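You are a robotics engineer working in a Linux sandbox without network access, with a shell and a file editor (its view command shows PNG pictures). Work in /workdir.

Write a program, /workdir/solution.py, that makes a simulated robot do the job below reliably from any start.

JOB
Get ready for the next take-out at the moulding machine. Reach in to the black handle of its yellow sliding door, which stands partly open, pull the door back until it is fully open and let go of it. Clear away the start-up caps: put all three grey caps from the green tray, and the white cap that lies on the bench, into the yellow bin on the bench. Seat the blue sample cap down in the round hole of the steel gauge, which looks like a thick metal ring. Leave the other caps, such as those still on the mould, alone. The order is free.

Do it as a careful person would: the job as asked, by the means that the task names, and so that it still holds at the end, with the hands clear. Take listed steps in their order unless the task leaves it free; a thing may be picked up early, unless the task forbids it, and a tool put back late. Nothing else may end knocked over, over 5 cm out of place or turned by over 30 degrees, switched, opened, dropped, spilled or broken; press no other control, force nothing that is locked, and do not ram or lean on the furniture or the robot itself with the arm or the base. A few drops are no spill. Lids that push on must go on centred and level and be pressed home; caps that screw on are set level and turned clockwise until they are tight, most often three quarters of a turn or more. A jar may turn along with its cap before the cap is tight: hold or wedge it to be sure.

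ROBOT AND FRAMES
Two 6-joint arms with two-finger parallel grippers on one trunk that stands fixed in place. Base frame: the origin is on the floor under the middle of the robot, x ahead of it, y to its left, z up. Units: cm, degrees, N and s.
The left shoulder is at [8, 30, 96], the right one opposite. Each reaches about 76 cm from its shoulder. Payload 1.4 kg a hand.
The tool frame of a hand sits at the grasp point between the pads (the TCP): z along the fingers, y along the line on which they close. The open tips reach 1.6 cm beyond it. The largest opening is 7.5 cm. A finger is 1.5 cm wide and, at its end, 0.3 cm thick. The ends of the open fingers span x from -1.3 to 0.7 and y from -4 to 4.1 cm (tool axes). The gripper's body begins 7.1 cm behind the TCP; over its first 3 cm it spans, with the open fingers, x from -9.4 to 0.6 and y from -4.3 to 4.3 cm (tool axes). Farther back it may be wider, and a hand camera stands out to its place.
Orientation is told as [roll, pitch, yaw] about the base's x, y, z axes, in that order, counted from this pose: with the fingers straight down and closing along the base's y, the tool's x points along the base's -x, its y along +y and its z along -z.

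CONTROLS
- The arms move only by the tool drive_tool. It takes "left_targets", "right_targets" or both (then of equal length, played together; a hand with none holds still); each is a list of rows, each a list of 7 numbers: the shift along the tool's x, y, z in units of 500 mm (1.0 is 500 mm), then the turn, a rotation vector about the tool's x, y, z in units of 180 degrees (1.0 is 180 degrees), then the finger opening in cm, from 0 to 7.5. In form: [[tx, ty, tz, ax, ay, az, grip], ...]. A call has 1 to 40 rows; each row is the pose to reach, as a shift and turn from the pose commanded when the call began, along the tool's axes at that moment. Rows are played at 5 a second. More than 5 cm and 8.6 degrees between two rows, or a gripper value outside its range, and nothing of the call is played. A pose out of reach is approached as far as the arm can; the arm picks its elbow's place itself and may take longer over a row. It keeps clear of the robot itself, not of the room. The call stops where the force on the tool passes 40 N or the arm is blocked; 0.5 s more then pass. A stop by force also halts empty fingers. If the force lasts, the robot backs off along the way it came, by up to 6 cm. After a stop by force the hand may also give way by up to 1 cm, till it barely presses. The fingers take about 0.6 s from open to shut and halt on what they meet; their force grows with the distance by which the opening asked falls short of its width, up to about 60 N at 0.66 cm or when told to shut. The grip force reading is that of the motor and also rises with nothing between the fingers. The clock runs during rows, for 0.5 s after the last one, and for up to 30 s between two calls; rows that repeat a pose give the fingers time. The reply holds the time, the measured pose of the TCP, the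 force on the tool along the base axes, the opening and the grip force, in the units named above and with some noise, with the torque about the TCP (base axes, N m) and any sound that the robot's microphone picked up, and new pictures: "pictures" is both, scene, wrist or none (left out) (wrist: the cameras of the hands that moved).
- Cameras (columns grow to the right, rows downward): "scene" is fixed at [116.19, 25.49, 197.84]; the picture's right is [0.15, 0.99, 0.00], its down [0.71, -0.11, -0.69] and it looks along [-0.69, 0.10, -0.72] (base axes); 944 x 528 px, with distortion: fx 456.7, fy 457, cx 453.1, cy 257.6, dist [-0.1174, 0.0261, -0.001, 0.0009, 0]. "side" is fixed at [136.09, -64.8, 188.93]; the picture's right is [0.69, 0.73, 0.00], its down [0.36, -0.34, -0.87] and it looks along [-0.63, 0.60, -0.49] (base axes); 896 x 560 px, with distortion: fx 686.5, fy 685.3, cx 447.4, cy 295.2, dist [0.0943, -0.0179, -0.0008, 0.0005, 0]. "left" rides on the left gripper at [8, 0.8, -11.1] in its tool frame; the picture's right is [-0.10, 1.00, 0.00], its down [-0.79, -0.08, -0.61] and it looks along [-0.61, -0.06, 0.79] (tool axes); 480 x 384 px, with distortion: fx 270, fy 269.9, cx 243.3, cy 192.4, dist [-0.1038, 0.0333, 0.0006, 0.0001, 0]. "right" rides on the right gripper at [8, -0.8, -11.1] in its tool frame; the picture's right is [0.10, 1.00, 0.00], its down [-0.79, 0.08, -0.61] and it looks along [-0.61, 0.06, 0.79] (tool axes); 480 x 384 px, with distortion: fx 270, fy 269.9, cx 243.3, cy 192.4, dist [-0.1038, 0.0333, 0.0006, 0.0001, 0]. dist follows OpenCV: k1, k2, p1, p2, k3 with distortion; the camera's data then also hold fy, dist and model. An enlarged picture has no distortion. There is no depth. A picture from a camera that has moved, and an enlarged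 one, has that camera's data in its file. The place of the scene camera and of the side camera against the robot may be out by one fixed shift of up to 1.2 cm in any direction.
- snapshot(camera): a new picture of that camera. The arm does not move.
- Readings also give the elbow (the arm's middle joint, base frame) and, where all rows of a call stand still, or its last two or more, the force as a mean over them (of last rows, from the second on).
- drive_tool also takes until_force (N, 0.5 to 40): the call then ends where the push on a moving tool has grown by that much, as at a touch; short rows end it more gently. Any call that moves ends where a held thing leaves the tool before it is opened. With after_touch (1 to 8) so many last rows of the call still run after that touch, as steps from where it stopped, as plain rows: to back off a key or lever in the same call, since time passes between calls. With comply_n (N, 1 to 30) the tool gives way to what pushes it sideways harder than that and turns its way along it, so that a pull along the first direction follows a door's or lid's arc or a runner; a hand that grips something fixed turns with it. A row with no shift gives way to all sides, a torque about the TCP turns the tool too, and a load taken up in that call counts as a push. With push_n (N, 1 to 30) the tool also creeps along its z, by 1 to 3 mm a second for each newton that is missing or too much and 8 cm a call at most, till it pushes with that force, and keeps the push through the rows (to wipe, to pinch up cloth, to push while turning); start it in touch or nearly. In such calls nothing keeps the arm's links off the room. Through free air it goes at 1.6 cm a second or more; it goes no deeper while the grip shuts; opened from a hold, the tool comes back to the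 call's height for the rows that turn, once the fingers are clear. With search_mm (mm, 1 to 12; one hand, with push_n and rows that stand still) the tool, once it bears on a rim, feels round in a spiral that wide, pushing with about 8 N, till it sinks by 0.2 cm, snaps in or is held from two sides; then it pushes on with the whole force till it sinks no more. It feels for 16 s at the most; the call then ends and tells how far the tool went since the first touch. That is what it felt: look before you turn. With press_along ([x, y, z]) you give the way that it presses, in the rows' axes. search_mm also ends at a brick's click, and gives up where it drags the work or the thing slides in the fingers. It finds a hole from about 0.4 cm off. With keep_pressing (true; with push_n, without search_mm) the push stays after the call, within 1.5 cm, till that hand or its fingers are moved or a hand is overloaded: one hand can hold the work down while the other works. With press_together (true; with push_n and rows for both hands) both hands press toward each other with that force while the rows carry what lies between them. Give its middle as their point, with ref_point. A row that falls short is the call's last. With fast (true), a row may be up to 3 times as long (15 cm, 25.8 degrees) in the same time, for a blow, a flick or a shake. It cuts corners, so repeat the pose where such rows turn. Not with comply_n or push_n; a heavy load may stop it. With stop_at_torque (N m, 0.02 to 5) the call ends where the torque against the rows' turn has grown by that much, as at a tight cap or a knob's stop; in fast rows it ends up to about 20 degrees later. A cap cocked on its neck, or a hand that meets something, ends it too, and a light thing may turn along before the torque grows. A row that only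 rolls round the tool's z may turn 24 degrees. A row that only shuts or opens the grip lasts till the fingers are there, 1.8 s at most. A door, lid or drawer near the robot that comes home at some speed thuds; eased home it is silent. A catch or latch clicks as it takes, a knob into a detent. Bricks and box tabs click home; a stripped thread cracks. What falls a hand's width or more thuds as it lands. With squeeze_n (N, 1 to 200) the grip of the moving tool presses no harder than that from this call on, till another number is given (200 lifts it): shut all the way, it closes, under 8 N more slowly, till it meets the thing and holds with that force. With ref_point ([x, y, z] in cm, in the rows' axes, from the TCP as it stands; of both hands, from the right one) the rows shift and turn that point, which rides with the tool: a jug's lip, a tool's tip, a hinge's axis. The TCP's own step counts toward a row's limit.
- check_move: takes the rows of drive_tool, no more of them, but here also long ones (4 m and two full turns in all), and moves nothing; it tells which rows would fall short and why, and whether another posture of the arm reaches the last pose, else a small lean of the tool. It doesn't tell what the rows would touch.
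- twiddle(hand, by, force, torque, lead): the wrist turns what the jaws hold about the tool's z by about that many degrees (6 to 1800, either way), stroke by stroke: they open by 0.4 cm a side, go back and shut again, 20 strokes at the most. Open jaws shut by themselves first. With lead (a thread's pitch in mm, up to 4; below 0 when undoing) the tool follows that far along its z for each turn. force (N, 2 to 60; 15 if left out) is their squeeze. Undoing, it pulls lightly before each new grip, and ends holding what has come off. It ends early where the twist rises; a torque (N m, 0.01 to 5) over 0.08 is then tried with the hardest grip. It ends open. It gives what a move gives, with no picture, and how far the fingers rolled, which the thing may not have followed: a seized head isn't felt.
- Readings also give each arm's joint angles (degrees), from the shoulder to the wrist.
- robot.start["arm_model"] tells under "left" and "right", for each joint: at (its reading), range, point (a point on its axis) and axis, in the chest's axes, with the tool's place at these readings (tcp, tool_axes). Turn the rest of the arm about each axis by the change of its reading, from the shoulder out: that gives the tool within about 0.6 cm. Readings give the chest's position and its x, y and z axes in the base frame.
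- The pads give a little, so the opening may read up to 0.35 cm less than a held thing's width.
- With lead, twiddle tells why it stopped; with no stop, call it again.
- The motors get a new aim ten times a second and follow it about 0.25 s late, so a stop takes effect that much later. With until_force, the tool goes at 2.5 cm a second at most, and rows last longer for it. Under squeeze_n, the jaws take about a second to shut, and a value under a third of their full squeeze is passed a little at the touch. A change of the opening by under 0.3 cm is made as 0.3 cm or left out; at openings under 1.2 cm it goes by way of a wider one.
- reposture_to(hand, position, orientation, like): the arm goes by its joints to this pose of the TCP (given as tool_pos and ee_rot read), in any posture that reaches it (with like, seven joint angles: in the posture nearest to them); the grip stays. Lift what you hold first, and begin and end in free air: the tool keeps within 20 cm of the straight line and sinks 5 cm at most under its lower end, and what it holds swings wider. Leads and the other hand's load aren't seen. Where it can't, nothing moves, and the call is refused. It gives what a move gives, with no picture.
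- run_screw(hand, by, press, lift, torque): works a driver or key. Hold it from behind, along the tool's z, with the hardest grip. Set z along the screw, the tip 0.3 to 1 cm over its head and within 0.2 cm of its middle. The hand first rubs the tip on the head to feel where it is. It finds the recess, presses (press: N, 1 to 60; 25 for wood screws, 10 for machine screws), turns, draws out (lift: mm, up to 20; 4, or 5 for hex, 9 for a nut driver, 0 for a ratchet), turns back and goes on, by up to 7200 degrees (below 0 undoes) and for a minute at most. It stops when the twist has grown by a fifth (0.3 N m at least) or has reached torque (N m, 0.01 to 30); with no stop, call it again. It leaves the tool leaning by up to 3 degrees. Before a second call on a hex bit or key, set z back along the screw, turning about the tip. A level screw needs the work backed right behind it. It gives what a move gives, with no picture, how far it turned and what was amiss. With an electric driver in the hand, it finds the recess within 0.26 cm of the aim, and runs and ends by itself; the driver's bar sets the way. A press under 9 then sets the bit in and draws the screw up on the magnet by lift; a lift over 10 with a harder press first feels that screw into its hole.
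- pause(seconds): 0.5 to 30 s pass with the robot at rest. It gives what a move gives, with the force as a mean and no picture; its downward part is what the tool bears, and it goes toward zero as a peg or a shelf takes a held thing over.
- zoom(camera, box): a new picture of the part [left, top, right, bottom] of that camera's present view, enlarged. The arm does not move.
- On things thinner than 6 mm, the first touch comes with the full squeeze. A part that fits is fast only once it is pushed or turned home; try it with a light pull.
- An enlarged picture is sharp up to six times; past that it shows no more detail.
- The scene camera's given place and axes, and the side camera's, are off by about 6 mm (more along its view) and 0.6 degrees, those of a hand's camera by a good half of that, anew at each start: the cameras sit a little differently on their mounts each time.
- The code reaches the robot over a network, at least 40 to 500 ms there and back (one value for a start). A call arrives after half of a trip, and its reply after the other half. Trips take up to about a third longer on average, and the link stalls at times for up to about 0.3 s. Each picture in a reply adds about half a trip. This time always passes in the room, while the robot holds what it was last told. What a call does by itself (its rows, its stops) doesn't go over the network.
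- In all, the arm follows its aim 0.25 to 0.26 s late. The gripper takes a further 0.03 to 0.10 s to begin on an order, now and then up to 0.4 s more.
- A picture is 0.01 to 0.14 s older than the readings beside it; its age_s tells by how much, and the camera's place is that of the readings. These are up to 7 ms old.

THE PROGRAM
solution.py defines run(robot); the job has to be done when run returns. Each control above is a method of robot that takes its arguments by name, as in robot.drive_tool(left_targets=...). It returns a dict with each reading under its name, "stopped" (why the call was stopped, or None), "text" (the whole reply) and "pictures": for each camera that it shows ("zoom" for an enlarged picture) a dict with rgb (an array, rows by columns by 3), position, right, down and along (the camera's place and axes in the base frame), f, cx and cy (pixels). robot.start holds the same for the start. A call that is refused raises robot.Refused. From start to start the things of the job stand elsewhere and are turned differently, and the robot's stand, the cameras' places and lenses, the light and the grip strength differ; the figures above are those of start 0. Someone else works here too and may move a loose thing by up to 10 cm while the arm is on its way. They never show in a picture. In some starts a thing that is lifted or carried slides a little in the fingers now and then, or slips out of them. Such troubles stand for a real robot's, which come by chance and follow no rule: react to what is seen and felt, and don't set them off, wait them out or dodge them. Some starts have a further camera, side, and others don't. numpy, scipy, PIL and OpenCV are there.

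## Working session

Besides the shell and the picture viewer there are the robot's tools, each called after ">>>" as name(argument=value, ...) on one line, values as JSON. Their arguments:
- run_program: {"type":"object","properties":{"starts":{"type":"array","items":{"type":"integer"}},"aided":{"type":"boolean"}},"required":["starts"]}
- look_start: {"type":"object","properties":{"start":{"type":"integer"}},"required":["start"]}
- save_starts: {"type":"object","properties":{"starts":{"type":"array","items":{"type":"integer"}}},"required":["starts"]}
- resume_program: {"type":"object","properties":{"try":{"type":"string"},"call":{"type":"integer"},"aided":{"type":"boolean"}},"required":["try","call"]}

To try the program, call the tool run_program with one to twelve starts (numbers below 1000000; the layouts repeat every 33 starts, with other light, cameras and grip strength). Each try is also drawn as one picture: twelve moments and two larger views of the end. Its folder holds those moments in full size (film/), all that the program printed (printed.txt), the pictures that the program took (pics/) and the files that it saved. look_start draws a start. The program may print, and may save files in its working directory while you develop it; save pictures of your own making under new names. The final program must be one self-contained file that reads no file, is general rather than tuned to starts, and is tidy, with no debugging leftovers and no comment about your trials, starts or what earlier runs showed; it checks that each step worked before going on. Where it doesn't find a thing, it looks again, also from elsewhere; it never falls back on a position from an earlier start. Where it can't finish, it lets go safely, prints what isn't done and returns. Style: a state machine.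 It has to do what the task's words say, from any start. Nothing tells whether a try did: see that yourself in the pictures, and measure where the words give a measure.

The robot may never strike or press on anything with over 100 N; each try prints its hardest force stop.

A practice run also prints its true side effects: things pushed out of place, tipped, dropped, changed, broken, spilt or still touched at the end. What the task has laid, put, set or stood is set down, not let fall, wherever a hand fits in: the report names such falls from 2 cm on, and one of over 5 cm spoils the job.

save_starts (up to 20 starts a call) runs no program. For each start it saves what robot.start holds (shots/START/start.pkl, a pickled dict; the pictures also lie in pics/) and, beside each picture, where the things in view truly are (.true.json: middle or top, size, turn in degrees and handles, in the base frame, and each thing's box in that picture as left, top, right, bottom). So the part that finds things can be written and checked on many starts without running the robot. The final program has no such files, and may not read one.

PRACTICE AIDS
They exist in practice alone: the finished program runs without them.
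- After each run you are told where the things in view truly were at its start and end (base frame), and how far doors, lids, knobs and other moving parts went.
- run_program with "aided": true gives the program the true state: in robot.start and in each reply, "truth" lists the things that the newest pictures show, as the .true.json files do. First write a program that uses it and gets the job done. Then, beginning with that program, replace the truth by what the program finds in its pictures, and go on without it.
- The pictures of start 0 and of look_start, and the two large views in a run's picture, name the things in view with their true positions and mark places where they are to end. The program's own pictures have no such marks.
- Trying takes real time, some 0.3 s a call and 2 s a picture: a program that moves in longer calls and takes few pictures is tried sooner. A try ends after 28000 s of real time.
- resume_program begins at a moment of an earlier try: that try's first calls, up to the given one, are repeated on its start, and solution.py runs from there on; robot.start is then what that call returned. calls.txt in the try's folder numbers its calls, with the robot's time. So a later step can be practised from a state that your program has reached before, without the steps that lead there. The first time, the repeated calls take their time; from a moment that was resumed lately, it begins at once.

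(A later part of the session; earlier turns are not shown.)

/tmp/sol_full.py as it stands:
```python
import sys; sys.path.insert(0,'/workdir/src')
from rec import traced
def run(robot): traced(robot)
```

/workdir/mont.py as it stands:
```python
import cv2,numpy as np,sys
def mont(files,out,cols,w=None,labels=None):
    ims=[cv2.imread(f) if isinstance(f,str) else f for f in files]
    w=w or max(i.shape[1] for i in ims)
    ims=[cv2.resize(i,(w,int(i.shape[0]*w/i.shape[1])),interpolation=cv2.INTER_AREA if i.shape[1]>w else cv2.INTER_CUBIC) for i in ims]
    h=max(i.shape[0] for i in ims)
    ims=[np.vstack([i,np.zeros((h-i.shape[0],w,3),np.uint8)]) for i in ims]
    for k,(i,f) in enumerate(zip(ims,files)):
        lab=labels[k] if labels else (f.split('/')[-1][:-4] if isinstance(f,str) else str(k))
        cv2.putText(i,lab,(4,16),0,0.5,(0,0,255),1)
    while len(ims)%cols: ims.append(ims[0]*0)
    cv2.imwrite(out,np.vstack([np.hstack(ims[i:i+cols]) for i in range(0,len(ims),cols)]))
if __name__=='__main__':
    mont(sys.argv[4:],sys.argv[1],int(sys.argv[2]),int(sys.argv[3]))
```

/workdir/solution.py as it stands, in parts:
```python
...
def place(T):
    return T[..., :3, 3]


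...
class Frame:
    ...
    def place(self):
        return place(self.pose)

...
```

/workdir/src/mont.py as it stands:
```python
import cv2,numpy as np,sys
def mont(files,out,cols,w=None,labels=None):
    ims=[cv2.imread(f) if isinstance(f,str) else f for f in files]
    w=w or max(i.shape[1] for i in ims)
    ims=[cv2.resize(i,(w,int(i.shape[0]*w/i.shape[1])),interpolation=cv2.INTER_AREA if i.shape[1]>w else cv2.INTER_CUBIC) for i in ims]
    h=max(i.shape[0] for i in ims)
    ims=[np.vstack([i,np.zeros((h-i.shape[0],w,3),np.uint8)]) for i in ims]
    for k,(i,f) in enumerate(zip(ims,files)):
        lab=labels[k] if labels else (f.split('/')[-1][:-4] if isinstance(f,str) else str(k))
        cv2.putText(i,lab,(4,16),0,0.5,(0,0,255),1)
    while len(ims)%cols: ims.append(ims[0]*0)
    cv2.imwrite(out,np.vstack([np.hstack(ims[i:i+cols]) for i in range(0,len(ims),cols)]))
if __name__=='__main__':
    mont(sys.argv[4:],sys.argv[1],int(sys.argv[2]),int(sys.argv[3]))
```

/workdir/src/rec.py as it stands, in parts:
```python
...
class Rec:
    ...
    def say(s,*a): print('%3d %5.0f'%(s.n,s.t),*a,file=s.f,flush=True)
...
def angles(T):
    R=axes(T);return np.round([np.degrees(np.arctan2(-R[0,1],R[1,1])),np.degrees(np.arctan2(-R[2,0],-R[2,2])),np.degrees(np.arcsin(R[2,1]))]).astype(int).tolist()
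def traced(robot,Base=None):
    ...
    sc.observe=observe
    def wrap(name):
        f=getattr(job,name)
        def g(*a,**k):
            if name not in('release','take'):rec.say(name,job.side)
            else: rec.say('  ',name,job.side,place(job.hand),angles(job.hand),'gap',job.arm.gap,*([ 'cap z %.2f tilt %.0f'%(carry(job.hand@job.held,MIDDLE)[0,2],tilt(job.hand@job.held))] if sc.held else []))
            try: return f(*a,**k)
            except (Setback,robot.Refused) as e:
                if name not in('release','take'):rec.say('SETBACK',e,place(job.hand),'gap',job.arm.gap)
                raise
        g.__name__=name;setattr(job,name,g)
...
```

>>> run_program(starts=[101,108,124,127,128,121,111,103,118,130,99,113], aided=false)

```text
start 101: the program ran to its end; ended at 401 s after 153 calls; force stops 0; side effects: none; picture: runs/025_start101/film.png
truly, at the start (base frame, cm): yellow safety door middle [6.4, 55.6, 151.0], slid to 50.0 (shut 0.0, open 82.0); ribbed cap middle [47.0, 17.7, 75.7], turned 0.0 degrees; yellow regrind bin middle [73.5, -14.5, 79.0], turned 171.0 degrees; ribbed cap middle [53.5, 18.0, 75.7], turned 40.0 degrees; ribbed cap middle [47.2, 11.2, 75.7], turned 80.0 degrees; ribbed cap middle [41.7, 30.4, 75.3], turned 23.0 degrees; bore of the cup gauge top [59.0, 31.2, 74.4], turned 0.0 degrees; ribbed cap middle [34.7, -4.9, 75.3], turned -166.0 degrees; cup gauge middle [59.0, 31.2, 75.0], turned 0.0 degrees; green cap tray middle [57.0, 12.2, 75.7], turned 0.0 degrees; left bench drawer middle [65.0, -6.7, 61.6], slid to 0.0 (shut 0.0, open 36.0)
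truly, at the end (base frame, cm): yellow safety door middle [-25.6, 55.6, 151.0], slid to 82.0 (shut 0.0, open 82.0); ribbed cap middle [75.2, -19.7, 75.7], turned 27.0 degrees; yellow regrind bin middle [71.2, -14.5, 79.0], turned 174.0 degrees; ribbed cap middle [68.9, -17.4, 75.7], turned 103.0 degrees; ribbed cap middle [68.2, -11.7, 75.7], turned 36.0 degrees; ribbed cap middle [59.0, 31.3, 75.8], turned 29.0 degrees; bore of the cup gauge top [59.0, 31.3, 74.4], turned 0.0 degrees; ribbed cap middle [75.6, -13.9, 75.7], turned -97.0 degrees
truly, parts that move: yellow safety door slides from 0 (shut) to 820 (open) mm: 500 at the start, 500 to 820 on the way, 820 at the end; left bench drawer slides from 0 (shut) to 360 (open) mm: 0 at the start, 0 to 0 on the way, 0 at the end; bench scale tare button slides from 0 (shut) to 2 (open) mm: -0 at the start, -0 to -0 on the way, -0 at the end; mould cleaner spray button slides from 0 (shut) to 3 (open) mm: -0 at the start, -0 to -0 on the way, -0 at the end

start 108: the program ran to its end; ended at 573 s after 248 calls; force stops 0; side effects: none; picture: runs/025_start108/film.png
truly, at the start (base frame, cm): yellow safety door middle [26.4, 45.6, 151.0], slid to 50.0 (shut 0.0, open 82.0); ribbed cap middle [60.2, 12.5, 75.7], turned 0.0 degrees; yellow regrind bin middle [76.3, -20.8, 79.0], turned -55.0 degrees; ribbed cap middle [66.7, 12.8, 75.7], turned 40.0 degrees; ribbed cap middle [60.4, 6.0, 75.7], turned 80.0 degrees; ribbed cap middle [54.7, 36.2, 75.3], turned 42.0 degrees; bore of the cup gauge top [72.2, 26.0, 74.4], turned 0.0 degrees; ribbed cap middle [57.4, -22.6, 75.3], turned 160.0 degrees; cup gauge middle [72.2, 26.0, 75.0], turned 0.0 degrees; green cap tray middle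 [70.2, 7.0, 75.7], turned 0.0 degrees
truly, at the end (base frame, cm): yellow safety door middle [-5.6, 45.6, 151.0], slid to 82.0 (shut 0.0, open 82.0); ribbed cap middle [73.9, -22.2, 75.7], turned -8.0 degrees; yellow regrind bin middle [75.6, -21.3, 79.0], turned -57.0 degrees; ribbed cap middle [78.6, -27.0, 75.7], turned 4.0 degrees; ribbed cap middle [73.8, -15.4, 75.7], turned 5.0 degrees; ribbed cap middle [73.6, 26.9, 75.8], turned -31.0 degrees; bore of the cup gauge top [73.6, 26.9, 74.4], turned 1.0 degrees; ribbed cap middle [78.8, -25.8, 78.3], turned 171.0 degrees
truly, parts that move: yellow safety door slides from 0 (shut) to 820 (open) mm: 500 at the start, 500 to 820 on the way, 820 at the end; left bench drawer slides from 0 (shut) to 360 (open) mm: 0 at the start, 0 to 0 on the way, 0 at the end
Setback in pick_start_up_cap: no grasp for the cap where it is now
Setback in pick_sample: the hand is held back
Setback in insert_sample: the cap does not go into the hole
Setback in insert_sample: the cap does not go into the hole
Setback in offer_sample: no way into the gauge
Setback in insert_sample: the cap does not go into the hole
Setback in pull_door: the door has not stayed at its stop
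Setback in grip_handle: the arm cannot follow the door
Setback in grip_handle: the arm cannot follow the door
Setback in grip_handle: the arm cannot follow the door
Setback in grip_handle: the arm cannot follow the door
Setback in grip_handle: the arm cannot follow the door
Setback in grip_handle: the arm cannot follow the door
Setback in grip_handle: the arm cannot follow the door
Setback in grip_handle: the arm cannot follow the door
Setback in grip_handle: the arm cannot follow the door
Setback in grip_handle: the arm cannot follow the door
Setback in grip_handle: the arm cannot follow the door
Not done: pull the door fully open

start 124: the program ran to its end; ended at 472 s after 198 calls; force stops 0; side effects: none; picture: runs/025_start124/film.png
truly, at the start (base frame, cm): yellow safety door middle [26.4, 45.6, 151.0], slid to 50.0 (shut 0.0, open 82.0); ribbed cap middle [56.4, 12.5, 75.7], turned 0.0 degrees; yellow regrind bin middle [74.9, -23.4, 79.0], turned 8.0 degrees; ribbed cap middle [62.9, 12.8, 75.7], turned 40.0 degrees; ribbed cap middle [56.6, 6.0, 75.7], turned 80.0 degrees; ribbed cap middle [64.7, 35.7, 75.3], turned -86.0 degrees; bore of the cup gauge top [68.4, 26.0, 74.4], turned 0.0 degrees; ribbed cap middle [57.7, -17.7, 75.3], turned 162.0 degrees; cup gauge middle [68.4, 26.0, 75.0], turned 0.0 degrees; green cap tray middle [66.4, 7.0, 75.7], turned 0.0 degrees
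truly, at the end (base frame, cm): yellow safety door middle [-5.6, 45.6, 151.0], slid to 81.99 (shut 0.0, open 82.0); ribbed cap middle [69.3, -26.1, 76.9], turned -59.0 degrees; yellow regrind bin middle [74.9, -23.4, 79.0], turned 8.0 degrees; ribbed cap middle [74.8, -28.3, 75.7], turned 81.0 degrees; ribbed cap middle [71.2, -19.3, 75.7], turned 58.0 degrees; ribbed cap middle [68.5, 25.2, 75.8], turned -175.0 degrees; bore of the cup gauge top [68.5, 25.2, 74.4], turned -1.0 degrees; ribbed cap middle [79.6, -20.1, 75.7], turned 43.0 degrees
truly, parts that move: yellow safety door slides from 0 (shut) to 820 (open) mm: 500 at the start, 499.9 to 820 on the way, 819.9 at the end; left bench drawer slides from 0 (shut) to 360 (open) mm: 0 at the start, 0 to 0 on the way, 0 at the end
Setback in insert_sample: the cap does not go into the hole
Setback in insert_sample: the cap does not go into the hole
Setback in pull_door: the door has not stayed at its stop
Setback in grip_handle: the arm cannot follow the door
Setback in grip_handle: the arm cannot follow the door
Setback in grip_handle: the arm cannot follow the door
Setback in grip_handle: the arm cannot follow the door
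Setback in grip_handle: the arm cannot follow the door
Setback in grip_handle: the arm cannot follow the door
Setback in grip_handle: the arm cannot follow the door
Setback in grip_handle: the arm cannot follow the door
Setback in grip_handle: the arm cannot follow the door
Setback in grip_handle: the arm cannot follow the door
Setback in grip_handle: the arm cannot follow the door
Not done: pull the door fully open

start 127: the program ran to its end; ended at 352 s after 152 calls; force stops 0; side effects: none; picture: runs/025_start127/film.png
truly, at the start (base frame, cm): yellow safety door middle [21.4, 60.6, 151.0], slid to 50.0 (shut 0.0, open 82.0); ribbed cap middle [51.5, 27.5, 75.7], turned 0.0 degrees; yellow regrind bin middle [64.8, -5.4, 79.0], turned 3.0 degrees; ribbed cap middle [58.0, 27.8, 75.7], turned 40.0 degrees; ribbed cap middle [51.7, 21.0, 75.7], turned 80.0 degrees; ribbed cap middle [49.2, 45.6, 75.3], turned 13.0 degrees; bore of the cup gauge top [63.5, 41.0, 74.4], turned 0.0 degrees; ribbed cap middle [47.8, 4.2, 75.3], turned 66.0 degrees; green cap tray middle [61.5, 22.0, 75.7], turned 0.0 degrees; cup gauge middle [63.5, 41.0, 75.0], turned 0.0 degrees
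truly, at the end (base frame, cm): yellow safety door middle [-10.6, 60.6, 151.0], slid to 82.0 (shut 0.0, open 82.0); ribbed cap middle [66.1, -2.1, 75.7], turned 4.0 degrees; yellow regrind bin middle [64.8, -5.4, 79.0], turned 3.0 degrees; ribbed cap middle [60.6, -4.1, 75.7], turned 36.0 degrees; ribbed cap middle [68.3, -7.6, 75.7], turned 117.0 degrees; ribbed cap middle [63.5, 41.1, 75.8], turned 13.0 degrees; bore of the cup gauge top [63.5, 41.1, 74.4], turned 0.0 degrees; ribbed cap middle [62.1, -8.8, 77.1], turned 9.0 degrees
truly, parts that move: yellow safety door slides from 0 (shut) to 820 (open) mm: 500 at the start, 500 to 820 on the way, 820 at the end; left bench drawer slides from 0 (shut) to 360 (open) mm: 0 at the start, 0 to 0 on the way, 0 at the end

start 128: the program ran to its end; ended at 541 s after 203 calls; force stops 0; side effects: none; picture: runs/025_start128/film.png
truly, at the start (base frame, cm): yellow safety door middle [21.4, 60.6, 151.0], slid to 50.0 (shut 0.0, open 82.0); ribbed cap middle [62.0, 20.4, 75.7], turned 0.0 degrees; yellow regrind bin middle [73.6, -7.1, 79.0], turned -4.0 degrees; ribbed cap middle [68.5, 20.7, 75.7], turned 40.0 degrees; ribbed cap middle [62.2, 13.9, 75.7], turned 80.0 degrees; ribbed cap middle [61.5, 47.4, 75.3], turned -45.0 degrees; bore of the cup gauge top [74.0, 33.9, 74.4], turned 0.0 degrees; ribbed cap middle [50.0, -13.9, 75.3], turned 0.0 degrees; cup gauge middle [74.0, 33.9, 75.0], turned 0.0 degrees; green cap tray middle [72.0, 14.9, 75.7], turned 0.0 degrees
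truly, at the end (base frame, cm): yellow safety door middle [-10.6, 60.6, 151.0], slid to 82.0 (shut 0.0, open 82.0); ribbed cap middle [69.6, -11.3, 77.1], turned -76.0 degrees; yellow regrind bin middle [73.6, -7.1, 79.0], turned -4.0 degrees; ribbed cap middle [76.7, -2.5, 75.7], turned 83.0 degrees; ribbed cap middle [72.4, -6.8, 75.7], turned 5.0 degrees; ribbed cap middle [74.0, 34.0, 75.8], turned -52.0 degrees; bore of the cup gauge top [74.0, 34.0, 74.4], turned 0.0 degrees; ribbed cap middle [66.7, -11.2, 78.6], turned -72.0 degrees
truly, parts that move: yellow safety door slides from 0 (shut) to 820 (open) mm: 500 at the start, 500 to 820 on the way, 820 at the end; left bench drawer slides from 0 (shut) to 360 (open) mm: 0 at the start, 0 to 0 on the way, 0 at the end; mould cleaner spray button slides from 0 (shut) to 3 (open) mm: -0 at the start, -0 to -0 on the way, -0 at the end

start 121: the program ran to its end; ended at 339 s after 148 calls; force stops 0; side effects: ribbed cap was let fall 4 cm into its place; picture: runs/025_start121/film.png
truly, at the start (base frame, cm): yellow safety door middle [1.4, 70.6, 151.0], slid to 50.0 (shut 0.0, open 82.0); ribbed cap middle [47.4, 37.5, 75.7], turned 0.0 degrees; yellow regrind bin middle [75.8, 6.1, 79.0], turned 152.0 degrees; ribbed cap middle [53.9, 37.8, 75.7], turned 40.0 degrees; ribbed cap middle [47.6, 31.0, 75.7], turned 80.0 degrees; ribbed cap middle [46.8, 61.3, 75.3], turned 162.0 degrees; bore of the cup gauge top [59.4, 51.0, 74.4], turned 0.0 degrees; ribbed cap middle [41.3, -0.7, 75.3], turned 113.0 degrees; green cap tray middle [57.4, 32.0, 75.7], turned 0.0 degrees; cup gauge middle [59.4, 51.0, 75.0], turned 0.0 degrees; left bench drawer middle [60.0, 8.3, 61.6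], slid to 0.0 (shut 0.0, open 36.0)
truly, at the end (base frame, cm): yellow safety door middle [-30.6, 70.6, 151.0], slid to 82.0 (shut 0.0, open 82.0); ribbed cap middle [75.5, 3.1, 78.3], turned 54.0 degrees; yellow regrind bin middle [75.7, 6.2, 79.0], turned 152.0 degrees; ribbed cap middle [79.8, 7.5, 75.7], turned 103.0 degrees; ribbed cap middle [75.6, 3.6, 75.7], turned 122.0 degrees; ribbed cap middle [59.3, 51.1, 75.8], turned 103.0 degrees; bore of the cup gauge top [59.3, 51.1, 74.4], turned -1.0 degrees; ribbed cap middle [70.8, 5.4, 77.5], turned 48.0 degrees
truly, parts that move: yellow safety door slides from 0 (shut) to 820 (open) mm: 500 at the start, 500 to 820 on the way, 820 at the end; left bench drawer slides from 0 (shut) to 360 (open) mm: 0 at the start, 0 to 0 on the way, 0 at the end; mould cleaner spray button slides from 0 (shut) to 3 (open) mm: -0 at the start, -0 to -0 on the way, -0 at the end; bench scale tare button slides from 0 (shut) to 2 (open) mm: -0 at the start, -0 to -0 on the way, -0 at the end

start 111: the program ran to its end; ended at 375 s after 163 calls; force stops 0; side effects: none; picture: runs/025_start111/film.png
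truly, at the start (base frame, cm): yellow safety door middle [6.4, 70.6, 151.0], slid to 50.0 (shut 0.0, open 82.0); ribbed cap middle [51.8, 37.5, 75.7], turned 0.0 degrees; yellow regrind bin middle [67.5, 0.8, 79.0], turned 171.0 degrees; ribbed cap middle [58.3, 37.8, 75.7], turned 40.0 degrees; ribbed cap middle [52.0, 31.0, 75.7], turned 80.0 degrees; ribbed cap middle [39.6, 43.7, 75.3], turned 71.0 degrees; bore of the cup gauge top [63.8, 51.0, 74.4], turned 0.0 degrees; ribbed cap middle [37.8, 2.8, 75.3], turned 14.0 degrees; green cap tray middle [61.8, 32.0, 75.7], turned 0.0 degrees; cup gauge middle [63.8, 51.0, 75.0], turned 0.0 degrees; left bench drawer middle [65.0, 8.3, 61.6], slid to 0.0 (shut 0.0, open 36.0)
truly, at the end (base frame, cm): yellow safety door middle [-25.6, 70.6, 151.0], slid to 82.0 (shut 0.0, open 82.0); ribbed cap middle [72.9, 3.9, 75.7], turned -37.0 degrees; yellow regrind bin middle [67.5, 0.8, 79.0], turned 171.0 degrees; ribbed cap middle [65.6, 4.9, 75.7], turned 24.0 degrees; ribbed cap middle [63.3, -1.5, 75.7], turned 66.0 degrees; ribbed cap middle [63.7, 51.1, 75.8], turned 75.0 degrees; bore of the cup gauge top [63.7, 51.1, 74.4], turned 0.0 degrees; ribbed cap middle [70.8, -4.3, 75.7], turned 45.0 degrees
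truly, parts that move: yellow safety door slides from 0 (shut) to 820 (open) mm: 500 at the start, 500 to 820 on the way, 820 at the end; left bench drawer slides from 0 (shut) to 360 (open) mm: 0 at the start, 0 to 0 on the way, 0 at the end; mould cleaner spray button slides from 0 (shut) to 3 (open) mm: -0 at the start, -0 to -0 on the way, -0 at the end

start 103: the program ran to its end; ended at 335 s after 149 calls; force stops 0; side effects: none; picture: runs/025_start103/film.png
truly, at the start (base frame, cm): yellow safety door middle [1.4, 70.6, 151.0], slid to 50.0 (shut 0.0, open 82.0); ribbed cap middle [45.8, 37.5, 75.7], turned 0.0 degrees; yellow regrind bin middle [65.8, 3.2, 79.0], turned -139.0 degrees; ribbed cap middle [52.3, 37.8, 75.7], turned 40.0 degrees; ribbed cap middle [46.0, 31.0, 75.7], turned 80.0 degrees; ribbed cap middle [33.0, 47.3, 75.3], turned 107.0 degrees; bore of the cup gauge top [57.8, 51.0, 74.4], turned 0.0 degrees; ribbed cap middle [42.2, 16.2, 75.3], turned -46.0 degrees; green cap tray middle [55.8, 32.0, 75.7], turned 0.0 degrees; cup gauge middle [57.8, 51.0, 75.0], turned 0.0 degrees; left bench drawer middle [60.0, 8.3, 61.6], slid to 0.0 (shut 0.0, open 36.0)
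truly, at the end (base frame, cm): yellow safety door middle [-30.6, 70.6, 151.0], slid to 82.0 (shut 0.0, open 82.0); ribbed cap middle [66.6, -1.2, 75.7], turned 24.0 degrees; yellow regrind bin middle [65.8, 3.2, 79.0], turned -139.0 degrees; ribbed cap middle [60.6, 0.2, 75.7], turned 54.0 degrees; ribbed cap middle [66.1, 6.4, 75.7], turned 97.0 degrees; ribbed cap middle [57.8, 50.9, 75.8], turned 83.0 degrees; bore of the cup gauge top [57.8, 50.9, 74.4], turned 0.0 degrees; ribbed cap middle [72.0, 6.0, 75.7], turned -85.0 degrees
truly, parts that move: yellow safety door slides from 0 (shut) to 820 (open) mm: 500 at the start, 500 to 820 on the way, 820 at the end; left bench drawer slides from 0 (shut) to 360 (open) mm: 0 at the start, 0 to 0 on the way, 0 at the end; bench scale tare button slides from 0 (shut) to 2 (open) mm: -0 at the start, -0 to -0 on the way, -0 at the end; mould cleaner spray button slides from 0 (shut) to 3 (open) mm: -0 at the start, -0 to -0 on the way, -0 at the end

start 118: the program ran to its end; ended at 353 s after 173 calls; force stops 0; side effects: none; picture: runs/025_start118/film.png
truly, at the start (base frame, cm): yellow safety door middle [1.4, 70.6, 151.0], slid to 50.0 (shut 0.0, open 82.0); ribbed cap middle [36.7, 37.5, 75.7], turned 0.0 degrees; yellow regrind bin middle [64.3, 3.2, 79.0], turned -132.0 degrees; ribbed cap middle [43.2, 37.8, 75.7], turned 40.0 degrees; ribbed cap middle [36.9, 31.0, 75.7], turned 80.0 degrees; ribbed cap middle [34.5, 54.1, 75.3], turned 24.0 degrees; bore of the cup gauge top [48.7, 51.0, 74.4], turned 0.0 degrees; ribbed cap middle [40.9, 9.8, 75.3], turned -29.0 degrees; green cap tray middle [46.7, 32.0, 75.7], turned 0.0 degrees; cup gauge middle [48.7, 51.0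, 75.0], turned 0.0 degrees; left bench drawer middle [60.0, 8.3, 61.6], slid to 0.0 (shut 0.0, open 36.0)
truly, at the end (base frame, cm): yellow safety door middle [-30.6, 70.6, 151.0], slid to 82.0 (shut 0.0, open 82.0); ribbed cap middle [67.8, 8.6, 75.7], turned -61.0 degrees; yellow regrind bin middle [64.3, 3.2, 79.0], turned -132.0 degrees; ribbed cap middle [65.0, -2.9, 75.7], turned 62.0 degrees; ribbed cap middle [58.9, -0.7, 75.7], turned 127.0 degrees; ribbed cap middle [48.7, 51.0, 75.8], turned 19.0 degrees; bore of the cup gauge top [48.7, 51.0, 74.4], turned 0.0 degrees; ribbed cap middle [63.8, 4.5, 75.7], turned -39.0 degrees; green cap tray middle [46.7, 32.0, 75.7], turned 0.0 degrees
truly, parts that move: yellow safety door slides from 0 (shut) to 820 (open) mm: 500 at the start, 500 to 820 on the way, 820 at the end; left bench drawer slides from 0 (shut) to 360 (open) mm: 0 at the start, 0 to 0 on the way, 0 at the end; bench scale tare button slides from 0 (shut) to 2 (open) mm: -0 at the start, -0 to -0 on the way, -0 at the end
Setback in pick_sample: the fingers have missed the cap
Setback in pick_sample: the cap is no longer at its place

start 130: the program ran to its end; ended at 314 s after 154 calls; force stops 0; side effects: none; picture: runs/025_start130/film.png
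truly, at the start (base frame, cm): yellow safety door middle [1.4, 70.6, 151.0], slid to 50.0 (shut 0.0, open 82.0); ribbed cap middle [46.5, 37.5, 75.7], turned 0.0 degrees; yellow regrind bin middle [63.6, 6.3, 79.0], turned 19.0 degrees; ribbed cap middle [53.0, 37.8, 75.7], turned 40.0 degrees; ribbed cap middle [46.7, 31.0, 75.7], turned 80.0 degrees; ribbed cap middle [36.3, 39.3, 75.3], turned 153.0 degrees; bore of the cup gauge top [58.5, 51.0, 74.4], turned 0.0 degrees; ribbed cap middle [29.7, 13.8, 75.3], turned 150.0 degrees; green cap tray middle [56.5, 32.0, 75.7], turned 0.0 degrees; cup gauge middle [58.5, 51.0, 75.0], turned 0.0 degrees; left bench drawer middle [60.0, 8.3, 61.6], slid to 0.0 (shut 0.0, open 36.0)
truly, at the end (base frame, cm): yellow safety door middle [-30.6, 70.6, 151.0], slid to 82.0 (shut 0.0, open 82.0); ribbed cap middle [67.2, 11.4, 75.7], turned -77.0 degrees; yellow regrind bin middle [63.6, 6.3, 79.0], turned 19.0 degrees; ribbed cap middle [56.7, 7.4, 75.7], turned 58.0 degrees; ribbed cap middle [59.4, 1.6, 75.7], turned 90.0 degrees; ribbed cap middle [58.5, 51.1, 75.8], turned 165.0 degrees; bore of the cup gauge top [58.5, 51.0, 74.4], turned 0.0 degrees; ribbed cap middle [62.8, 7.3, 76.8], turned 144.0 degrees
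truly, parts that move: yellow safety door slides from 0 (shut) to 820 (open) mm: 500 at the start, 500 to 820 on the way, 820 at the end; left bench drawer slides from 0 (shut) to 360 (open) mm: 0 at the start, 0 to 0 on the way, 0 at the end; mould cleaner spray button slides from 0 (shut) to 3 (open) mm: -0 at the start, -0 to -0 on the way, -0 at the end

start 99: the program ran to its end; ended at 389 s after 155 calls; force stops 0; side effects: none; picture: runs/025_start99/film.png
truly, at the start (base frame, cm): yellow safety door middle [6.4, 70.6, 151.0], slid to 50.0 (shut 0.0, open 82.0); ribbed cap middle [47.0, 26.9, 75.7], turned 0.0 degrees; yellow regrind bin middle [62.6, -1.3, 79.0], turned 0.0 degrees; ribbed cap middle [53.5, 27.2, 75.7], turned 40.0 degrees; ribbed cap middle [47.2, 20.4, 75.7], turned 80.0 degrees; ribbed cap middle [46.0, 38.0, 75.3], turned 68.0 degrees; bore of the cup gauge top [59.0, 40.4, 74.4], turned 0.0 degrees; ribbed cap middle [33.7, 10.9, 75.3], turned 164.0 degrees; green cap tray middle [57.0, 21.4, 75.7], turned 0.0 degrees; cup gauge middle [59.0, 40.4, 75.0], turned 0.0 degrees; left bench drawer middle [65.0, 8.3, 61.6], slid to 0.0 (shut 0.0, open 36.0)
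truly, at the end (base frame, cm): yellow safety door middle [-25.6, 70.6, 151.0], slid to 82.0 (shut 0.0, open 82.0); ribbed cap middle [64.9, 1.0, 75.7], turned 3.0 degrees; yellow regrind bin middle [62.6, -1.3, 79.0], turned 0.0 degrees; ribbed cap middle [58.6, 2.0, 75.7], turned 45.0 degrees; ribbed cap middle [58.8, -3.9, 75.7], turned 93.0 degrees; ribbed cap middle [59.0, 40.3, 75.8], turned 56.0 degrees; bore of the cup gauge top [59.0, 40.3, 74.4], turned 0.0 degrees; ribbed cap middle [66.3, -5.7, 75.7], turned -169.0 degrees
truly, parts that move: yellow safety door slides from 0 (shut) to 820 (open) mm: 500 at the start, 500 to 820 on the way, 820 at the end; left bench drawer slides from 0 (shut) to 360 (open) mm: 0 at the start, 0 to 0 on the way, 0 at the end

start 113: the program ran to its end; ended at 355 s after 163 calls; force stops 1, the hardest at 40 N; side effects: ribbed cap was let fall 2 cm into its place; picture: runs/025_start113/film.png
truly, at the start (base frame, cm): yellow safety door middle [6.4, 55.6, 151.0], slid to 50.0 (shut 0.0, open 82.0); ribbed cap middle [39.6, 22.5, 75.7], turned 0.0 degrees; yellow regrind bin middle [58.4, -7.2, 79.0], turned -146.0 degrees; ribbed cap middle [46.1, 22.8, 75.7], turned 40.0 degrees; ribbed cap middle [39.8, 16.0, 75.7], turned 80.0 degrees; ribbed cap middle [41.4, 47.4, 75.3], turned 14.0 degrees; bore of the cup gauge top [51.6, 36.0, 74.4], turned 0.0 degrees; ribbed cap middle [34.0, 0.9, 75.3], turned 4.0 degrees; cup gauge middle [51.6, 36.0, 75.0], turned 0.0 degrees; green cap tray middle [49.6, 17.0, 75.7], turned 0.0 degrees; left bench drawer middle [65.0, -6.7, 61.6], slid to 0.0 (shut 0.0, open 36.0)
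truly, at the end (base frame, cm): yellow safety door middle [-25.6, 55.6, 151.0], slid to 82.0 (shut 0.0, open 82.0); ribbed cap middle [57.6, -12.2, 75.7], turned -5.0 degrees; yellow regrind bin middle [58.4, -7.2, 79.0], turned -146.0 degrees; ribbed cap middle [62.7, -3.0, 75.7], turned -4.0 degrees; ribbed cap middle [52.3, -9.7, 75.7], turned 133.0 degrees; ribbed cap middle [51.6, 35.9, 75.8], turned -75.0 degrees; bore of the cup gauge top [51.6, 35.9, 74.4], turned 0.0 degrees; ribbed cap middle [55.3, -3.8, 75.7], turned -18.0 degrees; cup gauge middle [51.6, 35.9, 75.0], turned 0.0 degrees; green cap tray middle [49.6, 17.0, 75.7], turned 0.0 degrees
truly, parts that move: yellow safety door slides from 0 (shut) to 820 (open) mm: 500 at the start, 500 to 820 on the way, 820 at the end; left bench drawer slides from 0 (shut) to 360 (open) mm: 0 at the start, 0 to 0 on the way, 0 at the end
```

```bash
cd /workdir; ls runs/025_start108/pics | grep png | tail -7; ls runs/025_start124/pics | grep png | tail -7;  ls runs/025_start127/pics | grep png | tail -5; python3 mont.py /tmp/m.png 3 480 $(for s in 108 124 127; do ls runs/025_start$s/pics/*left.png | tail -3; done)
```

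```text
219_left.png
221_left.png
223_left.png
225_left.png
274_left.png
288_zoom.png
289_zoom.png
155_left.png
158_left.png
211_left.png
228_zoom.png
230_zoom.png
232_left.png
234_left.png
125_left.png
127_left.png
178_left.png
180_zoom.png
181_zoom.png
```

```bash
cd /workdir; python3 mont.py /tmp/m.png 3 480 runs/025_start108/pics/{223,225,274}_left.png runs/025_start124/pics/{155,158,211}_left.png runs/025_start127/pics/{125,127,178}_left.png; echo ok
```

```text
ok
```

View /tmp/m.png

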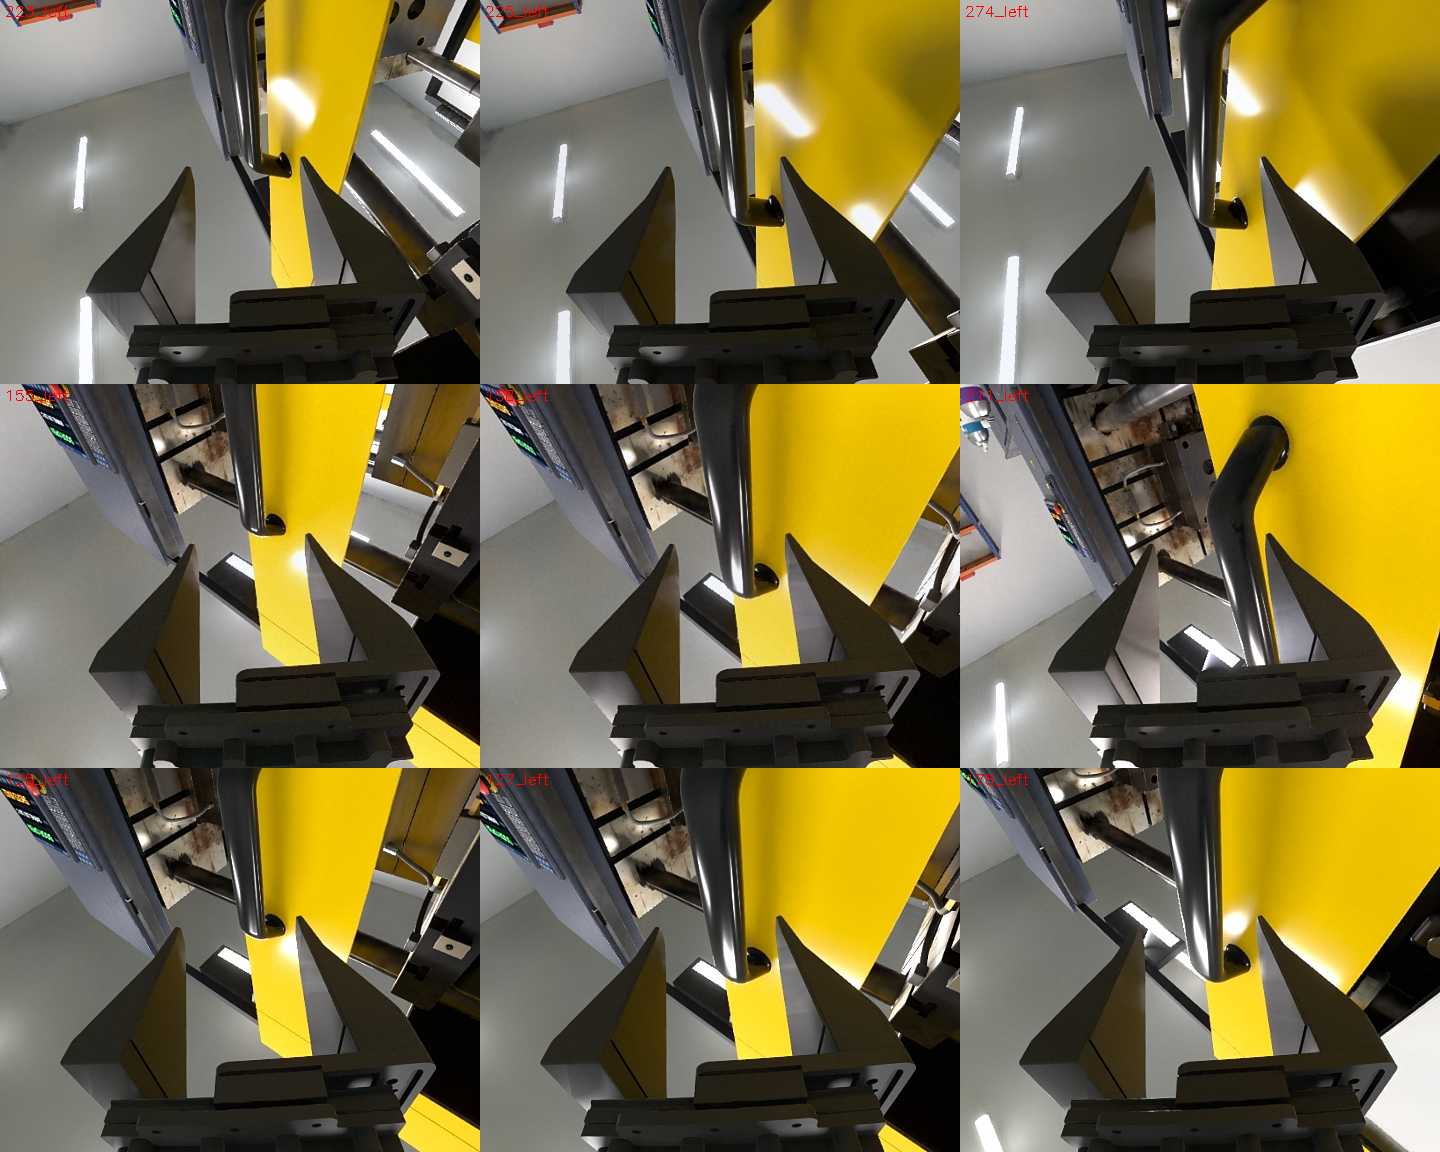

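```bash
cd /workdir; python3 - <<'E'
import sys;sys.path.insert(0,'/tmp');from ed import *
sub('/workdir/src/rec.py','''    def wrap(name):''','''    DO=sc.door.observe
    def dobs(view):
        was=sc.door.place;ok=DO(view);tr=[x['handles'][0] for x in rec.truth if x['name']=='yellow safety door']
        rec.say('   door',ok,'was',was,'now',sc.door.place,'true',tr,'hand',place(job.hand),angles(job.hand));return ok
    sc.door.observe=dobs
    def wrap(name):''')
E
cp /tmp/sol_full.py solution.py
```

```text
(no output)
```

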